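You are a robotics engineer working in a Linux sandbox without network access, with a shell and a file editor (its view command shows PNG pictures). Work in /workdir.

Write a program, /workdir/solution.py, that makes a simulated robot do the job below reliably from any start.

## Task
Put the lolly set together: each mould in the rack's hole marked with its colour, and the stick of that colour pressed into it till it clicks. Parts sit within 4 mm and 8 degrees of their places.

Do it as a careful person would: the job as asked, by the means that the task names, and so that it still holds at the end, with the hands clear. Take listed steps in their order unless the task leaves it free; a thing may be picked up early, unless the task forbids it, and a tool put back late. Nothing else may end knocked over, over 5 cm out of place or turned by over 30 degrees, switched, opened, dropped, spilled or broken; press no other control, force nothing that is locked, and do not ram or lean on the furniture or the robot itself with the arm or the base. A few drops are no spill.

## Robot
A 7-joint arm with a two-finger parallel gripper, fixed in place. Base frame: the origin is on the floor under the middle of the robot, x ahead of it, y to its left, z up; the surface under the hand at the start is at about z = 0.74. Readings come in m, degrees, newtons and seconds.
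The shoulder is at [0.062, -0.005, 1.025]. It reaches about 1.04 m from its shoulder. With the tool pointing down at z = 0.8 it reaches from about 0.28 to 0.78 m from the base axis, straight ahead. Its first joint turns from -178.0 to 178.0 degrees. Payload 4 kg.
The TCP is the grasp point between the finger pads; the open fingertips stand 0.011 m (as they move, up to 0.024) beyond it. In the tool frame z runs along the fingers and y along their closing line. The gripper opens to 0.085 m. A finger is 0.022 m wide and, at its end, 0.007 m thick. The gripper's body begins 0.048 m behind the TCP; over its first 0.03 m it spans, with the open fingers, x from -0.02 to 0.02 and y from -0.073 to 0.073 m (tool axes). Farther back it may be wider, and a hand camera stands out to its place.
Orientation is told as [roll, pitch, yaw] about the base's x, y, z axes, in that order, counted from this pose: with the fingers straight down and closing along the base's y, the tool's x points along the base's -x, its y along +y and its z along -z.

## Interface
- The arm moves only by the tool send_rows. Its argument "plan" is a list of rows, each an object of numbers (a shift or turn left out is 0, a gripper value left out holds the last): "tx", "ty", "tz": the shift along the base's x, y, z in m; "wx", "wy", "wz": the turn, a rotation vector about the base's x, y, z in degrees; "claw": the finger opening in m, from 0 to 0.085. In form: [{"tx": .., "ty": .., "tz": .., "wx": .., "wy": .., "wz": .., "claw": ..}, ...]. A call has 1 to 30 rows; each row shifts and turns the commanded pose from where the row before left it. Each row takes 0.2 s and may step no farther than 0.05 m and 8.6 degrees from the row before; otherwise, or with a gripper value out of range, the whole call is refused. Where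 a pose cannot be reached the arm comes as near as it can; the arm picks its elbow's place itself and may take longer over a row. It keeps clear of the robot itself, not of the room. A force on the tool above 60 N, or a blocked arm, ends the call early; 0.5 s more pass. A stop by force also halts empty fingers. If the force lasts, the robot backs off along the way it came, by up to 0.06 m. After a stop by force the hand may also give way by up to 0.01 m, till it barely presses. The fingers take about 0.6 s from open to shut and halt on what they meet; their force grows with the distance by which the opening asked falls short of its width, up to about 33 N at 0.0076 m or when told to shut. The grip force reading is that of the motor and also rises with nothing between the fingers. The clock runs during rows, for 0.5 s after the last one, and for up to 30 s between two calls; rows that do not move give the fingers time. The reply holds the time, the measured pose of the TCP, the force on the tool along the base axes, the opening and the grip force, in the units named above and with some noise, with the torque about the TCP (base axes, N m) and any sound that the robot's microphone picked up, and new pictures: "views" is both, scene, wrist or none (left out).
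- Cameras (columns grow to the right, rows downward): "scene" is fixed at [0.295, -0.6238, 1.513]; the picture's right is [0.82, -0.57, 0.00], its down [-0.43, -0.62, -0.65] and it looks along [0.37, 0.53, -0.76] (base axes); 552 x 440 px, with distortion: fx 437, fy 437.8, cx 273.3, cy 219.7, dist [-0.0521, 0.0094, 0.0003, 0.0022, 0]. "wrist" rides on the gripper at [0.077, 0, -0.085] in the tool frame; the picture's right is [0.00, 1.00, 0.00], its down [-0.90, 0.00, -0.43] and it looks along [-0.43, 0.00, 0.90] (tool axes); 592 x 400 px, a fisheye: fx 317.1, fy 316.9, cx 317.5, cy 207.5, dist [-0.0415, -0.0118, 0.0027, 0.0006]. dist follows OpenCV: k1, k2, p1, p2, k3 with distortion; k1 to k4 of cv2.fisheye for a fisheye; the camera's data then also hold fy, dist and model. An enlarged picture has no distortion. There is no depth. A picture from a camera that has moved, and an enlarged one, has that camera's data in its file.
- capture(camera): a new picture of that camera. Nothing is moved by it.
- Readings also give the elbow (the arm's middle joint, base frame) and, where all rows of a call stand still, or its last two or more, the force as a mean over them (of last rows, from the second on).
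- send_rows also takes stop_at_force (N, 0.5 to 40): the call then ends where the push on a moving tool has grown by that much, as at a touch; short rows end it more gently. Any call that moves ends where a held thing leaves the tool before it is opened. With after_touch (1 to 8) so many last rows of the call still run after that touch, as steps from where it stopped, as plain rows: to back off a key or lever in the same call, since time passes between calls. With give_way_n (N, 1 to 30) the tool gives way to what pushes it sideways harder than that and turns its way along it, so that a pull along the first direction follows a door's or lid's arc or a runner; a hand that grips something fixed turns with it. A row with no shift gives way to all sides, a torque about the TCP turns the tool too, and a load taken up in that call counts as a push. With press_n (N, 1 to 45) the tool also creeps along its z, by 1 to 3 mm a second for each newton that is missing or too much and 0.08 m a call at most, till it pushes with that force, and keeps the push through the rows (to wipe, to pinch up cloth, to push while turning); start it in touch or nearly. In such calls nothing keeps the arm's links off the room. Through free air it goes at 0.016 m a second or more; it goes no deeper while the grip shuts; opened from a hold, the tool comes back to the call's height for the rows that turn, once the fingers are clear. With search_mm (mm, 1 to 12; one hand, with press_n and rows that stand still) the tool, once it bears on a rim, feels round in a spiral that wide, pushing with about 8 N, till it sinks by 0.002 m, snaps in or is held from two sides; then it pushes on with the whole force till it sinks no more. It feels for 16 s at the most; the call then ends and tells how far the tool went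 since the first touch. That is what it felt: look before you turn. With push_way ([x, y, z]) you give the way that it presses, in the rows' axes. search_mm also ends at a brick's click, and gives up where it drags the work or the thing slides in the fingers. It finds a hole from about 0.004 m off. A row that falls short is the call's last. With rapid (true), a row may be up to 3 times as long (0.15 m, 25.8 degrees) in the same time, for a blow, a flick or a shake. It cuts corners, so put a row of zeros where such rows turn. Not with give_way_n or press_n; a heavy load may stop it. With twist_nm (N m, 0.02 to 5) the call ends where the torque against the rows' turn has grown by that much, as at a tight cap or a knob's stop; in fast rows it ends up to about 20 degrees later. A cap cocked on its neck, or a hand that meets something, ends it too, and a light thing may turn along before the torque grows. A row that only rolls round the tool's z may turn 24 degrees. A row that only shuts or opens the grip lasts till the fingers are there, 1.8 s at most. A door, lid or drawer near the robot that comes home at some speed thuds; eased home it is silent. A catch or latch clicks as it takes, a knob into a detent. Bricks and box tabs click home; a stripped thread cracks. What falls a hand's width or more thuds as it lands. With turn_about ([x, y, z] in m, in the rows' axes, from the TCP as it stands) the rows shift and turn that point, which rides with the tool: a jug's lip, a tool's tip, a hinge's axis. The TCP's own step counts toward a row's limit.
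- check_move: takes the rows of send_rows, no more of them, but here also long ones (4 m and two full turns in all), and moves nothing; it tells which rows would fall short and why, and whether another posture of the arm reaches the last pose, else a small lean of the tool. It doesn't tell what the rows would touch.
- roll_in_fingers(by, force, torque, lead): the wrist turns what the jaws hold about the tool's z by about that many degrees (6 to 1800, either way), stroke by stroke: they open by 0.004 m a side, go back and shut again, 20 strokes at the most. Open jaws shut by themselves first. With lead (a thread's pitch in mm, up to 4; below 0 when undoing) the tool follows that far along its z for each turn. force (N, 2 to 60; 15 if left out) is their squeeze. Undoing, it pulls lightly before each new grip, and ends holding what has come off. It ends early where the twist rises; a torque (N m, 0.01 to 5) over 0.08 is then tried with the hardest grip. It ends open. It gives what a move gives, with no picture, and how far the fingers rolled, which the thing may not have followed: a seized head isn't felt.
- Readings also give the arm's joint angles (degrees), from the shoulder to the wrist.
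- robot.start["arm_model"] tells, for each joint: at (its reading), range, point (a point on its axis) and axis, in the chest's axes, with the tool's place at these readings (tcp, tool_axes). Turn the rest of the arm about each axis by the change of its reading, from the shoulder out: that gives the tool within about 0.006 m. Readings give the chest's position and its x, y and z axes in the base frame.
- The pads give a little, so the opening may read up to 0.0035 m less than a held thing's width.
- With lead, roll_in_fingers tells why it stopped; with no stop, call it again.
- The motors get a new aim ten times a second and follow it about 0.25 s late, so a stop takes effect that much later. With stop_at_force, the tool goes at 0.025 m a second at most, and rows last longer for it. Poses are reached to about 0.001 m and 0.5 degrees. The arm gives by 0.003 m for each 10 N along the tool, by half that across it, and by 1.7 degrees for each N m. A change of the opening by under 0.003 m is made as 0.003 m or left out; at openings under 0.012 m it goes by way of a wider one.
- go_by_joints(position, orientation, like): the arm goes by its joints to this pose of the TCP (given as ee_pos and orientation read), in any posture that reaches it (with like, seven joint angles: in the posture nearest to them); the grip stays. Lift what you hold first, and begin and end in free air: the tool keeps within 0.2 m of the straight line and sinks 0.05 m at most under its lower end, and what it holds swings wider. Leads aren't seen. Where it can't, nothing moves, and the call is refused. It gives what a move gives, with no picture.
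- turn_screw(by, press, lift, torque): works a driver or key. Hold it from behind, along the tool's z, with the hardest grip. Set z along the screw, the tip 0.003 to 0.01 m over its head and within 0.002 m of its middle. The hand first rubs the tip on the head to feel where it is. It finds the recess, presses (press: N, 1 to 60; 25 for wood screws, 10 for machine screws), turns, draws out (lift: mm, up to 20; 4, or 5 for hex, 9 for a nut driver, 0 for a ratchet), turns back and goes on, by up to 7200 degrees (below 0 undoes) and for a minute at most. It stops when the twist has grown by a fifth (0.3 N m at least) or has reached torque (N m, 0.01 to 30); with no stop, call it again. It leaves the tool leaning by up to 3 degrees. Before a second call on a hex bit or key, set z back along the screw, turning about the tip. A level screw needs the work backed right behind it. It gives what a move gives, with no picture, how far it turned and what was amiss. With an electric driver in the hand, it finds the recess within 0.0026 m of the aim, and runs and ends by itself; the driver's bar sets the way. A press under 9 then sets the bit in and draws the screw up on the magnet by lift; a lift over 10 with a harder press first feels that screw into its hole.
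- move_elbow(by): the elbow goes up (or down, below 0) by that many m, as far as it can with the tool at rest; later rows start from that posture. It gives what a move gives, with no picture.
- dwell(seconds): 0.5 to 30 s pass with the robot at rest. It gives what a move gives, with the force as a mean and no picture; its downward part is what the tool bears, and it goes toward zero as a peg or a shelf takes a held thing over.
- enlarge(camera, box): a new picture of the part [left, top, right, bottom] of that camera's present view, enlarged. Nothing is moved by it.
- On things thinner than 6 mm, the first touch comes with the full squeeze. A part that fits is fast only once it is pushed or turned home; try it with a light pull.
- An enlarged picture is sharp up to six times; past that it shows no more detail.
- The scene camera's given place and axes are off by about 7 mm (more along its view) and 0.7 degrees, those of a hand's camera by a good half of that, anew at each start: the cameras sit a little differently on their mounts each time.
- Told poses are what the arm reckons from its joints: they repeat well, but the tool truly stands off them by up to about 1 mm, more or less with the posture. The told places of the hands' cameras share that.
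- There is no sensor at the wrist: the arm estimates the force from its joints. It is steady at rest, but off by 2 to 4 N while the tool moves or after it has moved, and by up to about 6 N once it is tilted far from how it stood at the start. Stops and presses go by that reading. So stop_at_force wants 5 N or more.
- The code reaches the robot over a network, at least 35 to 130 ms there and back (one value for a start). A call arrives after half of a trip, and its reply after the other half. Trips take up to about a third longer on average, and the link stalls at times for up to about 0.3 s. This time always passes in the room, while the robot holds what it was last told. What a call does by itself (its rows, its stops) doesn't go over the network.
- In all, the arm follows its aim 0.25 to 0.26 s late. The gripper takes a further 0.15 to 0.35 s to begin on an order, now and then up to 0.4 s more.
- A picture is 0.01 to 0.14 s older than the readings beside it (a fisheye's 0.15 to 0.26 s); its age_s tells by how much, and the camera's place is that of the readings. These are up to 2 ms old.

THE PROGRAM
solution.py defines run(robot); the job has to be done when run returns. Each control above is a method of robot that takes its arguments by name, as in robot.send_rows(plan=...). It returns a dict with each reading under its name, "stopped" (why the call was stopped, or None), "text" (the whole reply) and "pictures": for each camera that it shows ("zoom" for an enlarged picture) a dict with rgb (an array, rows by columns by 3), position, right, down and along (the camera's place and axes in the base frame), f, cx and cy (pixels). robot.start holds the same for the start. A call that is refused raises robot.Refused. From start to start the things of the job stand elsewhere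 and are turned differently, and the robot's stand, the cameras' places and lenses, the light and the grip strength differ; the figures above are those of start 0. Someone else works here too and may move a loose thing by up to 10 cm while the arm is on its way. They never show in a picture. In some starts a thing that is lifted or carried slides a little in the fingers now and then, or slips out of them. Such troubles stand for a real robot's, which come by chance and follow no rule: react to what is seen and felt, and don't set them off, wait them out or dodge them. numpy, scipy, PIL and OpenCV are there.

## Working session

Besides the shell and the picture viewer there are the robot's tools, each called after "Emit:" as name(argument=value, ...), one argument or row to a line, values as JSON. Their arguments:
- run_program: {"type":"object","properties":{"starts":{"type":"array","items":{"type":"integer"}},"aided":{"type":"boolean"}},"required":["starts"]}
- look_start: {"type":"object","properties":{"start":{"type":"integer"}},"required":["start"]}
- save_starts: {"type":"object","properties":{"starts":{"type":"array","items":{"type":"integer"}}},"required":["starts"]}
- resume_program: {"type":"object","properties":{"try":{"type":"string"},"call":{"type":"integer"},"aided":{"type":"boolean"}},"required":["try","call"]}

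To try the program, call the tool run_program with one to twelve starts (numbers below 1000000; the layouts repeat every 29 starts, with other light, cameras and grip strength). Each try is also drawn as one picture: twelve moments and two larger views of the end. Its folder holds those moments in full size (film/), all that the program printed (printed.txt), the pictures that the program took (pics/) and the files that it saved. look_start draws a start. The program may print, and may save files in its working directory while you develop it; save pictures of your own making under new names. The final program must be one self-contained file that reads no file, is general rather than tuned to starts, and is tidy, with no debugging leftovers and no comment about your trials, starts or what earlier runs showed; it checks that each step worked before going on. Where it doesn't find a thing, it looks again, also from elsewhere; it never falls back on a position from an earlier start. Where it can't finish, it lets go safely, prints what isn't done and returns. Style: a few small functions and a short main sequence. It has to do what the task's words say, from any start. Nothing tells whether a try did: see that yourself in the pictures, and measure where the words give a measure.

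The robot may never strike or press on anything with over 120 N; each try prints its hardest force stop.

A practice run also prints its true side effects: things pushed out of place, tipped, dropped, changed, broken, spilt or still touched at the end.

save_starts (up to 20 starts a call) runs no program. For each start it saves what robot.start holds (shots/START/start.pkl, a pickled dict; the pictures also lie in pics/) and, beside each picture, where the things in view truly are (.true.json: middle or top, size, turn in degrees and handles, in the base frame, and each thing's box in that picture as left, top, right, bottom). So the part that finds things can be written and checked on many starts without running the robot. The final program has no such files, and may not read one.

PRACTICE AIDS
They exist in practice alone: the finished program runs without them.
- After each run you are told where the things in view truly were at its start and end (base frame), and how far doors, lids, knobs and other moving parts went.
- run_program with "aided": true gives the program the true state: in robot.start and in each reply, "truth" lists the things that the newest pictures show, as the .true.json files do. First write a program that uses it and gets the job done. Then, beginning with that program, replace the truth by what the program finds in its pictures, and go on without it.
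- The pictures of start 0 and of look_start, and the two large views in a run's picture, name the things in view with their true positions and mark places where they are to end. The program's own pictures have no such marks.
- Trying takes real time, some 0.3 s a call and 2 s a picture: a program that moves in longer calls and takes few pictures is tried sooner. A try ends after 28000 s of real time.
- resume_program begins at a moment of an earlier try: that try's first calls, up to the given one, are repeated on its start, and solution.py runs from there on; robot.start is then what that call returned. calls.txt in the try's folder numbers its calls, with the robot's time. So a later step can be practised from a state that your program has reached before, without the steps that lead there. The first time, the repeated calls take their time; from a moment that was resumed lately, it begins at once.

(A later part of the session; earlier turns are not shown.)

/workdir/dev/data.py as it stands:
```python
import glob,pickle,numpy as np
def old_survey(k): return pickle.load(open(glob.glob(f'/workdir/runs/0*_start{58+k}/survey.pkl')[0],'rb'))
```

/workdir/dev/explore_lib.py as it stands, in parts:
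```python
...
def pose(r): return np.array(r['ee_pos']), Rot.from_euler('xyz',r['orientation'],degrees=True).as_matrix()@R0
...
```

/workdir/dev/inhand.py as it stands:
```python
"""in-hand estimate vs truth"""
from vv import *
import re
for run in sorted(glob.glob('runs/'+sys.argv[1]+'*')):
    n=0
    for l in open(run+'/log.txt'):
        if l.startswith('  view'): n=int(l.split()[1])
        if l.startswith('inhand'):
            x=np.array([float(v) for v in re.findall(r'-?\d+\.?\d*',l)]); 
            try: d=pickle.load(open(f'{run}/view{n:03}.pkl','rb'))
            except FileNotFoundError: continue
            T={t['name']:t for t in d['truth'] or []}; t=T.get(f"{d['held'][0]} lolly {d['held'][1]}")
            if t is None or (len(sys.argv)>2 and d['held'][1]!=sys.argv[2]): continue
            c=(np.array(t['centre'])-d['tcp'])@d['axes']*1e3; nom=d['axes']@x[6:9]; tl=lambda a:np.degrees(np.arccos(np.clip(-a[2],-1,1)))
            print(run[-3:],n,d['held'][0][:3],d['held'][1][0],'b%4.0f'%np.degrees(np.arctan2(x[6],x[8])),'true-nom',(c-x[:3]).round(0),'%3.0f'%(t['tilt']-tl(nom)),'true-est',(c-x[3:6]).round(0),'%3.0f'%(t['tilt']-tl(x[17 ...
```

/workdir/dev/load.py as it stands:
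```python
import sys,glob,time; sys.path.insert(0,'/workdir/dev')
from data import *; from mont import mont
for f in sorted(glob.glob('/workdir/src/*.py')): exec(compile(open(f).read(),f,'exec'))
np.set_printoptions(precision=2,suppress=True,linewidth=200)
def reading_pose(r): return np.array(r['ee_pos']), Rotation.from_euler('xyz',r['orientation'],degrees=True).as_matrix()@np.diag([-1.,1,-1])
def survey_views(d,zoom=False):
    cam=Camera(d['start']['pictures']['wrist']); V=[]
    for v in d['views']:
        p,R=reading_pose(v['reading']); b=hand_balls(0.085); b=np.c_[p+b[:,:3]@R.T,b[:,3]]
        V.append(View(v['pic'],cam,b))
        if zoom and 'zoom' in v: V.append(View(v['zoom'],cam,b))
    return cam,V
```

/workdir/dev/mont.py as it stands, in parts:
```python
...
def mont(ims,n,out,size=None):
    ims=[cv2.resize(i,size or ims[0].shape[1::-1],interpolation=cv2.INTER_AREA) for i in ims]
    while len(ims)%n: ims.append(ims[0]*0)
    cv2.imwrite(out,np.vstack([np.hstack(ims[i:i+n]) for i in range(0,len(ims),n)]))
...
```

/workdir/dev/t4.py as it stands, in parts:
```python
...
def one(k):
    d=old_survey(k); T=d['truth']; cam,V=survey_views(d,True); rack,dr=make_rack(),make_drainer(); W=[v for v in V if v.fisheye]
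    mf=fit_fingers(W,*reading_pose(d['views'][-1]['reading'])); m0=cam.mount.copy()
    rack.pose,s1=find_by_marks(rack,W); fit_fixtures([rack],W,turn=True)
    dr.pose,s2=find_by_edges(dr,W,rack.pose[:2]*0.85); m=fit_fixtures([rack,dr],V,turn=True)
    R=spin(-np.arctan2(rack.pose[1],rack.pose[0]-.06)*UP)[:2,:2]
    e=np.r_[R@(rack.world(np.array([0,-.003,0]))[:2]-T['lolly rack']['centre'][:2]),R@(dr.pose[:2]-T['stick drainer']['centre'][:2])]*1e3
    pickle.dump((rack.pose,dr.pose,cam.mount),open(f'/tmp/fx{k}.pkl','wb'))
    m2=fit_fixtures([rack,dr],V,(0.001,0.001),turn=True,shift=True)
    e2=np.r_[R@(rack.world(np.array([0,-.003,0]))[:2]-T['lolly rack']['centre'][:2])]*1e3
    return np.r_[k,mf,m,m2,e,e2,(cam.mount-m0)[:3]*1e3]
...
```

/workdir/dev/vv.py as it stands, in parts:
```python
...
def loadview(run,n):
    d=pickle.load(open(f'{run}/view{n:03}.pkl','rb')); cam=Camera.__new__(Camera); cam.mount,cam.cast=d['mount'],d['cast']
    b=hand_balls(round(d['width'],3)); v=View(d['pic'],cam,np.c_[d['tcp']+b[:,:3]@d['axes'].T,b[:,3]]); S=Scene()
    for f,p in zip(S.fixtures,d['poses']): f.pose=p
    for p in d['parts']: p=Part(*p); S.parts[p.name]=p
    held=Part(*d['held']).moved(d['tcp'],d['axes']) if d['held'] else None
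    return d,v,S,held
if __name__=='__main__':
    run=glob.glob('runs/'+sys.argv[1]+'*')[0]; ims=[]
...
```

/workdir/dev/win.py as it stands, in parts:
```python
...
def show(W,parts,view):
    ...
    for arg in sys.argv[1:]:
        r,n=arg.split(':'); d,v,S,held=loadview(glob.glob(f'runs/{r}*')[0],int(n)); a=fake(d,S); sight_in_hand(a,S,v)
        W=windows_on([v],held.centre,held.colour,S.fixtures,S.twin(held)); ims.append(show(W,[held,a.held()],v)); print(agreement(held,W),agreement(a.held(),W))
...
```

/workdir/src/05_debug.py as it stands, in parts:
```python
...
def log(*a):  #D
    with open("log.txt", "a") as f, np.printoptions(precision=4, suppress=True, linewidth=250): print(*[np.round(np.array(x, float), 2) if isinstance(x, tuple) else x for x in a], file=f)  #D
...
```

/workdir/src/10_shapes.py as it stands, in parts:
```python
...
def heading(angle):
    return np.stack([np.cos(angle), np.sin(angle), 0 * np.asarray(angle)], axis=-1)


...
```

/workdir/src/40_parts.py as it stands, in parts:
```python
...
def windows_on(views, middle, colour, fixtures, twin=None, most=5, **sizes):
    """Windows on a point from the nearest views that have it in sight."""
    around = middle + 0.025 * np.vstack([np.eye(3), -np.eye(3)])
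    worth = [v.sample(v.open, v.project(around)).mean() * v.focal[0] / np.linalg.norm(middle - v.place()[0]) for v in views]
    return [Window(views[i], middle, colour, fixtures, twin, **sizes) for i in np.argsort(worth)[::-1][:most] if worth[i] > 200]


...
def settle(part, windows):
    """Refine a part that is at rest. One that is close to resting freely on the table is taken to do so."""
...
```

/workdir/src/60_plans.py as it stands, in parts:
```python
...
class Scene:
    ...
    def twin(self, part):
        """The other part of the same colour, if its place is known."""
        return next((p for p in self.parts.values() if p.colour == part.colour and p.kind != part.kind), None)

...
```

View /workdir/dev/a.png

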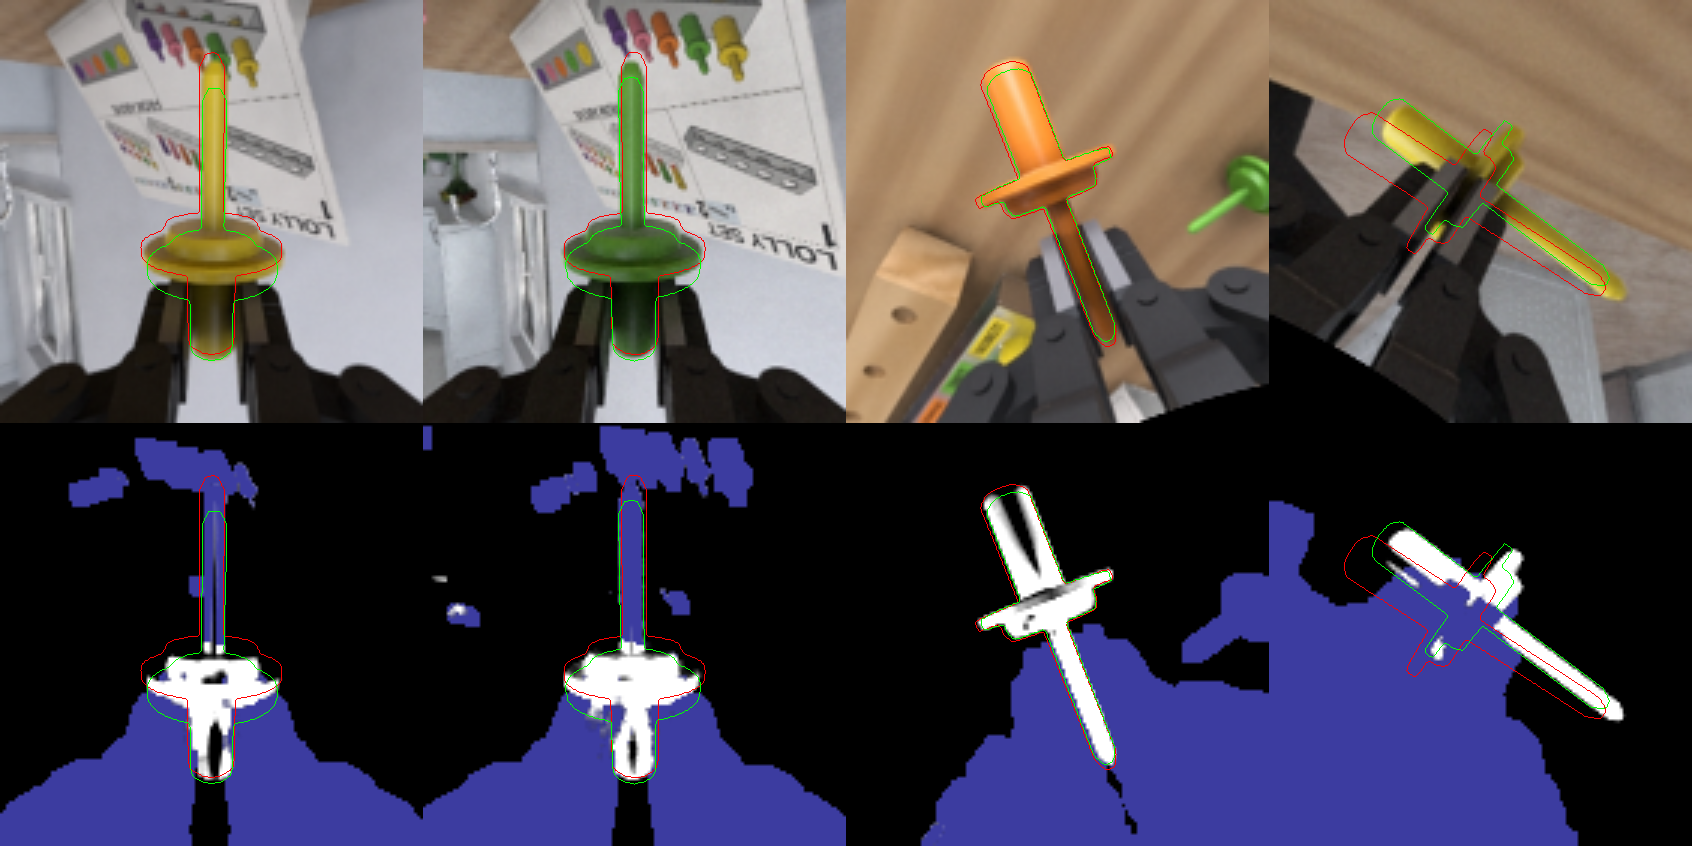

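```bash
cd /workdir; cat > dev/t7.py <<'EOF'
from vv import *
for run,rng in (('runs/014_start122',range(44,54)),('runs/014_start116',range(38,99,12)),('runs/014_start136',range(70,109,8))):
  for n in rng:
    d=pickle.load(open(f'{run}/view{n:03}.pkl','rb'))
    if d['held']:
        T={t['name']:t for t in d['truth'] or []}; t=T.get(f"{d['held'][0]} lolly {d['held'][1]}")
        if t: print(run[-3:],n,((np.array(t['centre'])-d['tcp'])@d['axes']*1e3).round(0),d['width'],end=' | ')
  print()
EOF
python3 dev/t7.py; python3 dev/inhand.py 014 mould | cut -c1-100 | awk 'NR%2'; sed -n '391,436p' runs/014_start136/log.txt | cut -c1-200 | grep -v "  rows\|  go"; grep -h "^lowered" runs/014*/log.txt | tr -s ' ' | awk '{gsub(/[\[\]]/,""); printf "%.0f,%.0f,%.1f ", $2,$3,$4}'; grep -h "heard" runs/014*/log.txt | sed 's/.*\] \([a-z]\)/\1/' | cut -c1-260 | sort | uniq -c
```

```text
122 44 [-25.  -0.  24.] 0.016 | 122 45 [-26.  -1.  25.] 0.016 | 122 46 [-26.  -1.  24.] 0.016 | 122 47 [-26.  -0.  24.] 0.016 | 122 48 [-29.  -1.  23.] 0.0156 | 122 49 [-30.  -1.  23.] 0.0156 | 122 50 [-34.  -0.  24.] 0.0156 | 122 51 [-35.   0.  23.] 0.0156 | 122 52 [-37.  -0.  25.] 0.0156 | 122 53 [-38.  -0.  24.] 0.0156 | 
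116 38 [-35.   0.  29.] 0.0156 | 116 50 [-35.   0.  29.] 0.0156 | 116 62 [-34.   0.  29.] 0.0156 | 116 74 [-35.   0.  29.] 0.0156 | 116 86 [-35.  -0.  29.] 0.0156 | 116 98 [-35.   0.  29.] 0.0156 | 
136 78 [ 9.  9. 35.] 0.0108 | 136 86 [10.  9. 35.] 0.0108 | 136 94 [10.  9. 35.] 0.0108 | 136 102 [10.  9. 35.] 0.0108 | 
116 10 pin m b   0 true-nom [-1.  0.  0.]  -0 true-est [-3.  1.  4.]  -4 [0.98 0.93]
116 18 gre m b -12 true-nom [-1. -0. -1.]  -1 true-est [-3.  0.  2.]  -3 [0.95 0.93]
116 26 ora m b   0 true-nom [-1.  1. -0.]  -0 true-est [-2.  1.  1.]  -2 [0.98 0.97]
119 14 yel m b -12 true-nom [1. 0. 0.]  -1 true-est [-1. -0.  0.]  -2 [0.97 0.98]
119 22 ora m b  12 true-nom [-1. -0.  0.]  -1 true-est [-1.  0.  1.]  -2 [0.97 0.94]
122 10 gre m b   0 true-nom [ 2. -0.  1.]  -0 true-est [-2. -1.  3.]  -3 [0.96 0.9 ]
122 18 yel m b -12 true-nom [1. 0. 0.]  -1 true-est [0. 0. 1.]  -2 [0.96 0.98]
122 26 ora m b  12 true-nom [ 1.  1. -2.]   0 true-est [-1.  1. -1.]  -5 [0.94 0.31]
136 14 ora m b   0 true-nom [ 1.  0. -0.]  -0 true-est [-0.  0. -1.]  -4 [0.96 0.95]
136 22 pin m b  12 true-nom [-1. -0.  0.]  -1 true-est [-3. -0.  3.]  -3 [0.98 0.99]
TAKE pink stick True 4.7608688702491975 [-0.0289  0.      0.0266] [-0.9781  0.      0.2079] 0.016 0.04 [-0.598   0.0661 -0.7988] 2
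   > 335.4 [0.8045 0.0664 0.8833] [-40.9, 46.9, 100.5] F [0.7, -1.5, -2.7] w 0.0396 0.0 [ 20.  54.  -2.  84. -85. -43.  20.] 
   > 338.3 [0.9234 0.1131 0.9942] [-56.4, 30.8, 114.6] F [1.0, -2.1, -1.3] w 0.0396 0.0 [  8.  50.   0.  69. -72.  -2.  16.] 
   > 340.8 [0.8851 0.1856 0.9978] [-51.3, 22.8, 143.1] F [0.0, -0.7, -2.8] w 0.0396 0.2 [  2.  51.  -3.  60. -53.  31.   9.] 
   > 343.3 [0.778  0.1587 0.9737] [-38.1, 8.1, 166.3] F [-0.3, 0.1, -1.7] w 0.0396 0.1 [ -3.  52.  -4.  50. -36.  66.   2.] 
   > 346.0 [0.537  0.0932 0.8662] [-0.2, -37.0, 173.7] F [0.8, 0.2, 1.3] w 0.0396 0.0 [  3.  62.  -8.  48.  -2. 105. -16.] 
   > 346.8 [0.5371 0.0933 0.8661] [-0.2, -37.0, 173.7] F [0.8, 0.2, 1.3] w 0.0396 0.0 [  3.  62.  -8.  48.  -2. 106. -16.] 
  view 36 cpu 87
sight pink stick [-4.6781 -0.8261 -1.484 ] [0.4696 0.0998 0.7658] [-0.868   0.0972  0.487 ] [0.86 1.  ]
   > 348.4 [0.5321 0.0935 0.7994] [0.2, -41.0, 173.5] F [-1.4, 0.9, 0.9] w 0.0396 0.0 [  3.  70.  -8.  46.  -2. 104. -15.] 
   > 349.2 [0.5321 0.0934 0.7994] [0.2, -40.9, 173.4] F [-1.7, 0.8, 0.7] w 0.0396 0.1 [  3.  70.  -8.  46.  -2. 104. -15.] 
  view 37 cpu 87
sight pink stick [-5.8302  0.9245  1.484 ] [0.4638 0.1007 0.7673] [-0.8996  0.1106  0.4224] [0.8  0.98]
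   > 350.9 [0.5328 0.0924 0.8623] [0.2, -40.9, 173.5] F [-0.9, -0.5, 1.3] w 0.0396 0.1 [  3.  66.  -8.  44.  -3. 110. -16.] 
TAKE pink stick True 4.0767334448498325 [-0.0289  0.      0.0266] [-0.9781  0.      0.2079] 0.016 0.04 [-0.5971  0.0734 -0.7988] 2
   > 352.9 [0.5264 0.0926 0.8666] [0.3, -37.0, 172.9] F [1.7, -0.7, 0.7] w 0.0396 0.0 [  3.  61.  -8.  52.  -3. 103. -16.] 
   > 353.6 [0.5263 0.0927 0.8662] [0.3, -37.1, 172.9] F [1.7, -0.6, 0.7] w 0.0396 0.1 [  3.  61.  -8.  52.  -3. 103. -16.] 
  view 38 cpu 88
sight pink stick [ 6.6469 -1.1146 -1.5777] [0.4704 0.0996 0.7657] [-0.8666  0.0933  0.4903] [0.87 1.  ]
stray pink 21.914080430727935
   > 355.2 [0.5342 0.0927 0.798 ] [-0.7, -41.2, 174.2] F [-0.2, 0.6, 1.9] w 0.0396 0.0 [  3.  71.  -8.  45.  -3. 104. -14.] 
   > 356.0 [0.5341 0.0926 0.7984] [-0.7, -41.1, 174.1] F [-0.3, 0.6, 2.2] w 0.0396 0.0 [  3.  71.  -8.  45.  -3. 104. -14.] 
  view 39 cpu 88
sight pink stick [-6.9078  1.2366  1.5777] [0.4635 0.1008 0.7673] [-0.9006  0.1027  0.4224] [0.8  0.99]
   > 357.8 [0.526  0.0931 0.7941] [-0.4, -39.5, 174.1] F [0.3, -0.2, 1.7] w 0.04 0.3 [  3.  68.  -8.  51.  -3. 100. -14.] stopped in row 4: the force on the tool changed by as much as was asked; the c
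   > 359.3 [0.5266 0.0938 0.8648] [-0.6, -39.4, 173.6] F [-0.7, 1.1, -0.8] w 0.0396 0.1 [  3.  63.  -8.  49.  -4. 106. -15.] 
SETBACK the fingers met something at the pink stick
   > 360.7 [0.5265 0.0938 0.8644] [-0.6, -39.5, 173.6] F [-0.7, 1.5, -0.3] w 0.0853 0.0 [  3.  63.  -8.  49.  -4. 107. -15.] 
   > 362.9 [0.507  0.1225 1.0066] [-2.6, -7.6, -173.8] F [-1.4, -1.1, -1.7] w 0.0853 0.1 [10. 28. -5. 77. -1. 82. -8.] 
2,-0,4.1 -0,1,0.9 1,1,4.1 1,1,3.8 0,1,1.4 1,-0,-1.1 0,0,0.9 2,0,3.4 1,-0,0.9 1,1,4.2 0,1,1.2 -0,1,3.5 0,-1,-2.9 1,0,-0.1 1,-0,-3.3 0,-0,-4.4 0,-1,-3.7 1,-0,15.5 -0,-0,-4.2 0,-1,-3.8 0,-0,-3.8 0,-1,-3.8 -0,-0,-3.6 -1,0,-3.4 1,1,4.2 -2,3,4.4 0,1,0.9 -2,2,3.9 -1,1,-0.6 1,1,1.3 1,0,8.1 -1,1,-4.5 1,1,1.5 1,-1,0.3 1,1,1.2 -1,3,2.9 0,1,2.6 -0,0,1.7 1,0,-0.0       1 heard: snap
      1 heard: snap | stopped in row 6: the force on the tool changed by as much as was asked; the commanded pose now lies on the row's line, as far along as the tool got
      2 heard: snap | stopped in row 9: the force on the tool changed by as much as was asked; the commanded pose now lies on the row's line, as far along as the tool got
      1 heard: thud
      1 heard: thud | stopped: the held thing left the tool; the commanded pose is now the measured one
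      1 the tool went since the first touch: [0.0009, -0.001, -0.0016] | heard: snap | stopped in row 10: it sank and bears again, or is held from two sides; the commanded pose is now the measured one
      1 the tool went since the first touch: [0.0013, -0.0029, -0.005] | heard: snap | stopped in row 10: it sank and bears again, or is held from two sides; the commanded pose is now the measured one
```

```bash
cd /workdir
cat > dev/moved.py <<'EOF'
"""when did things move (not by being held)?"""
from load import *
for run in sorted(glob.glob('runs/'+sys.argv[1]+'*')):
    last={}; prev=None; touched=set()
    for f in sorted(glob.glob(run+'/view*.pkl')):
        d=pickle.load(open(f,'rb'))
        if d['held']: touched.add(f"{d['held'][0]} lolly {d['held'][1]}")
        for t in d['truth'] or []:
            n,c=t['name'],np.array(t['centre'])
            if n in last and np.linalg.norm(c-last[n][0])>.003 and n not in touched: print(run[-3:],n,'views',last[n][1],f[-7:-4],last[n][0]*1e3,(c-last[n][0])*1e3,'tcp',d['tcp'])
            last[n]=c,f[-7:-4]
        if not d['held']: touched-={t['name'] for t in d['truth'] or []}
EOF
python3 dev/moved.py 014; python3 dev/vv.py 014_start136 36 37 38
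```

```text
116 yellow lolly stick views 026 027 [ 615. -341.  765.] [-8.  1.  0.] tcp [ 0.63 -0.12  0.88]
116 yellow lolly stick views 034 035 [ 607. -340.  765.] [ 3. -1.  0.] tcp [ 0.52 -0.3   0.91]
122 orange lolly stick views 025 026 [684.  39. 767.] [-14. -15.   0.] tcp [0.56 0.51 0.95]
122 green lolly stick views 029 030 [256. 600. 767.] [  7. -19.   0.] tcp [0.59 0.31 0.96]
```

View /workdir/dev/a.png

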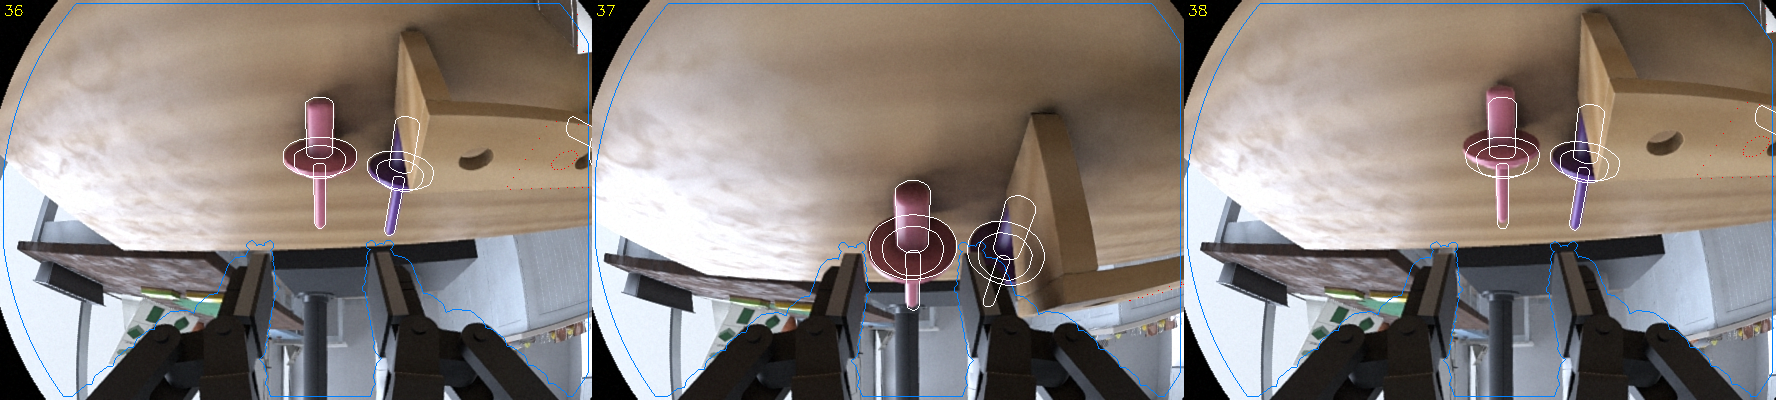

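```bash
cd /workdir; cat > dev/cases.py <<'EOF'
"""collect (kind of case, run, view, prior part, truth)"""
from vv import *
import re
def cases(prefix,most=99):
    out=[]
    for run in sorted(glob.glob('runs/'+prefix+'*')):
        n=0; prev=None; best={}
        for l in open(run+'/log.txt'):
            if l.startswith('  view'): n=int(l.split()[1])
            if n>most: break
            x=[float(v) for v in re.findall(r'-?\d+\.?\d*',l)]
            if l.startswith(('sight','inhand')):
                d=pickle.load(open(f'{run}/view{n:03}.pkl','rb')); T={t['name']:t for t in d['truth'] or []}
                name=' '.join(l.split()[1:3]) if l[0]=='s' else ' '.join(d['held'][:2]); t=T.get(name.replace(' ',' lolly '))
                if t: out.append((l[0],run,n,name,t,T))
    return out
def fix(S,T):
    for f,n in ((S.rack,'lolly rack'),(S.drainer,'stick drainer')):
        if n in T:
            t=T[n]; a=np.radians(t['yaw']); a+=np.pi*(np.cos(a-f.pose[2])<0); c=np.array(t['centre'][:2])+(0.003*heading(a+np.pi/2)[:2] if f is S.rack else 0)
            if np.linalg.norm(c-f.pose[:2])>.004: f.pose=np.r_[c,a]
if __name__=='__main__':
    from win import show
    ims=[]
    for arg in sys.argv[1:]:
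        r,n,c=arg.split(':'); d,v,S,held=loadview(glob.glob(f'runs/{r}*')[0],int(n)); p=S.parts[c.replace('_',' ')]
        W=windows_on([v],p.centre,p.colour,S.fixtures,S.twin(p)); q=settle(p,W); ims.append(show(W,[p,q],v))
    mont(ims,len(ims),'dev/a.png')
EOF
python3 dev/cases.py 014_start136:36:pink_stick 014_start136:37:pink_stick 014_start116:33:purple_stick 014_start122:38:yellow_stick
```

```text
(no output)
```

View /workdir/dev/a.png

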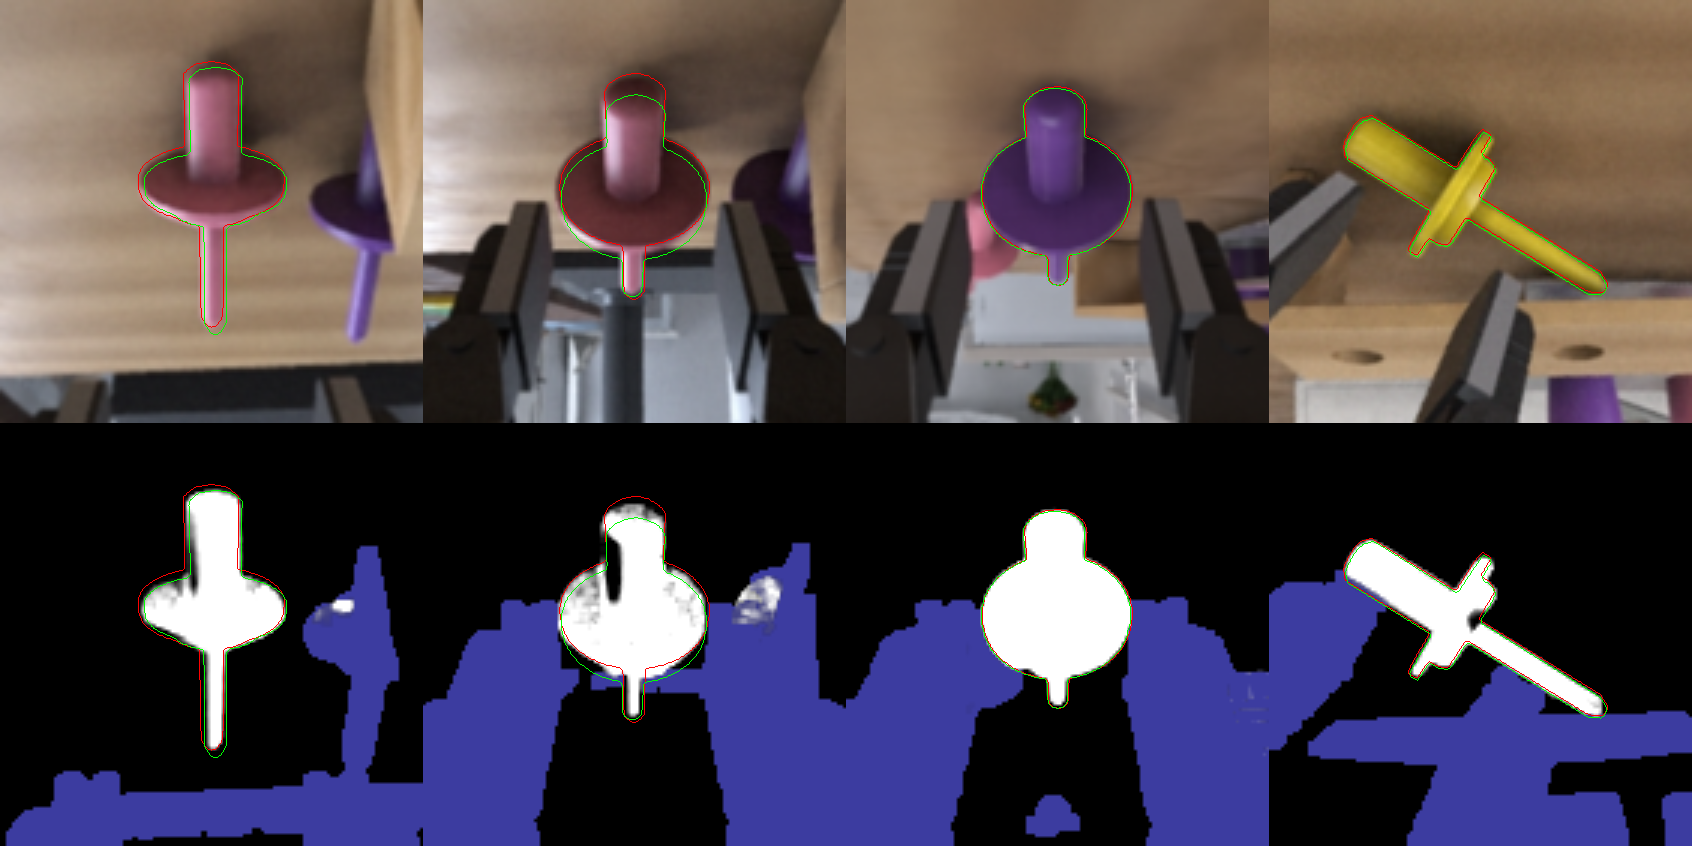

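```bash
cd /workdir && ls -la src dev && wc -l src/*.py && cat dev/build.sh
```

```text
dev:
total 14000
drwxr-xr-x 3 agent agent    4096 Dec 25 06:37 .
drwxr-xr-x 9 agent agent    4096 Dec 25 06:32 ..
-rw-r--r-- 1 agent agent  796708 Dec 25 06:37 a.png
-rw-r--r-- 1 agent agent 1124238 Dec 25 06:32 b.png
-rwxr-xr-x 1 agent agent     187 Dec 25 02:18 build.sh
-rw-r--r-- 1 agent agent  937820 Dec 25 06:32 c.png
-rw-r--r-- 1 agent agent    1433 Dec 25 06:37 cases.py
-rw-r--r-- 1 agent agent    1813 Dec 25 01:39 col.py
-rw-r--r-- 1 agent agent     138 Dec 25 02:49 data.py
-rw-r--r-- 1 agent agent    1773 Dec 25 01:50 dims.py
-rw-r--r-- 1 agent agent     334 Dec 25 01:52 dims2.py
-rwxr-xr-x 1 agent agent     245 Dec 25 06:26 ev.sh
-rw-r--r-- 1 agent agent    1236 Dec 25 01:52 exp1.py
-rw-r--r-- 1 agent agent    2889 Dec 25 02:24 exp2.py
-rw-r--r-- 1 agent agent    1443 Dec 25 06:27 exp3.py
-rw-r--r-- 1 agent agent    2030 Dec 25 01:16 explore_lib.py
-rw-r--r-- 1 agent agent    1318 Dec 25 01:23 gview.py
-rw-r--r-- 1 agent agent    1001 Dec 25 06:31 inhand.py
-rw-r--r-- 1 agent agent    2485 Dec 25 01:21 kin.py
drwxr-xr-x 2 agent agent    4096 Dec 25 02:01 layouts
-rw-r--r-- 1 agent agent     710 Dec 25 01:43 load.py
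-rw-r--r-- 1 agent agent 2229880 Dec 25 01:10 m0.png
-rw-r--r-- 1 agent agent 2256945 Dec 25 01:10 m12.png
-rw-r--r-- 1 agent agent 2272571 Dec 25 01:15 m18.png
-rw-r--r-- 1 agent agent 2236348 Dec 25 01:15 m24.png
-rw-r--r-- 1 agent agent 2319851 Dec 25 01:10 m6.png
-rw-r--r-- 1 agent agent     830 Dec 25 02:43 map.py
-rw-r--r-- 1 agent agent     389 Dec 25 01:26 mont.py
-rw-r--r-- 1 agent agent     687 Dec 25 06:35 moved.py
-rw-r--r-- 1 agent agent    1603 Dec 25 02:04 prof.py
-rw-r--r-- 1 agent agent    1127 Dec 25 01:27 rect.py
-rw-r--r-- 1 agent agent    1157 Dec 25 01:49 rect2.py
-rw-r--r-- 1 agent agent    1269 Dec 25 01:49 rect3.py
-rw-r--r-- 1 agent agent     696 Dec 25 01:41 t1.py
-rw-r--r-- 1 agent agent    1091 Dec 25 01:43 t2.py
-rw-r--r-- 1 agent agent    1881 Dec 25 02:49 t3.py
-rw-r--r-- 1 agent agent    1097 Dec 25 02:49 t4.py
-rw-r--r-- 1 agent agent    2085 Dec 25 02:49 t5.py
-rw-r--r-- 1 agent agent     698 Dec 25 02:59 t6.py
-rw-r--r-- 1 agent agent     454 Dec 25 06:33 t7.py
-rw-r--r-- 1 agent agent     280 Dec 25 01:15 truth.py
-rw-r--r-- 1 agent agent    1379 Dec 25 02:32 vv.py
-rw-r--r-- 1 agent agent    1393 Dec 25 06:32 win.py
-rw-r--r-- 1 agent agent     538 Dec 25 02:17 z.py

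src:
total 108
drwxr-xr-x 2 agent agent  4096 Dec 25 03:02 .
drwxr-xr-x 9 agent agent  4096 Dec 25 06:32 ..
-rw-r--r-- 1 agent agent  1106 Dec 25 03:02 05_debug.py
-rw-r--r-- 1 agent agent  1907 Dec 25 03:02 10_shapes.py
-rw-r--r-- 1 agent agent  1729 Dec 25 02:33 15_hand.py
-rw-r--r-- 1 agent agent  5226 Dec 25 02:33 20_views.py
-rw-r--r-- 1 agent agent  9757 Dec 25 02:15 30_fixtures.py
-rw-r--r-- 1 agent agent  1340 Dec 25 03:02 35_clutter.py
-rw-r--r-- 1 agent agent 10684 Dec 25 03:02 40_parts.py
-rw-r--r-- 1 agent agent  3208 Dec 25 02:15 50_joints.py
-rw-r--r-- 1 agent agent 13453 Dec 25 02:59 60_plans.py
-rw-r--r-- 1 agent agent  5586 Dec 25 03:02 70_arm.py
-rw-r--r-- 1 agent agent  5832 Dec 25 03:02 80_survey.py
-rw-r--r-- 1 agent agent 12676 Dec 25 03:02 90_job.py
   11 src/05_debug.py
   57 src/10_shapes.py
   30 src/15_hand.py
  106 src/20_views.py
  180 src/30_fixtures.py
   25 src/35_clutter.py
  193 src/40_parts.py
   61 src/50_joints.py
  244 src/60_plans.py
  105 src/70_arm.py
  104 src/80_survey.py
  258 src/90_job.py
 1374 total
#!/bin/bash
# usage: build.sh [main.py]  (debug build)
cd /workdir; (for f in src/[0-8]*.py ${1:-src/9*.py}; do cat $f; echo; echo; done) > solution.py; python3 -m py_compile solution.py
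```

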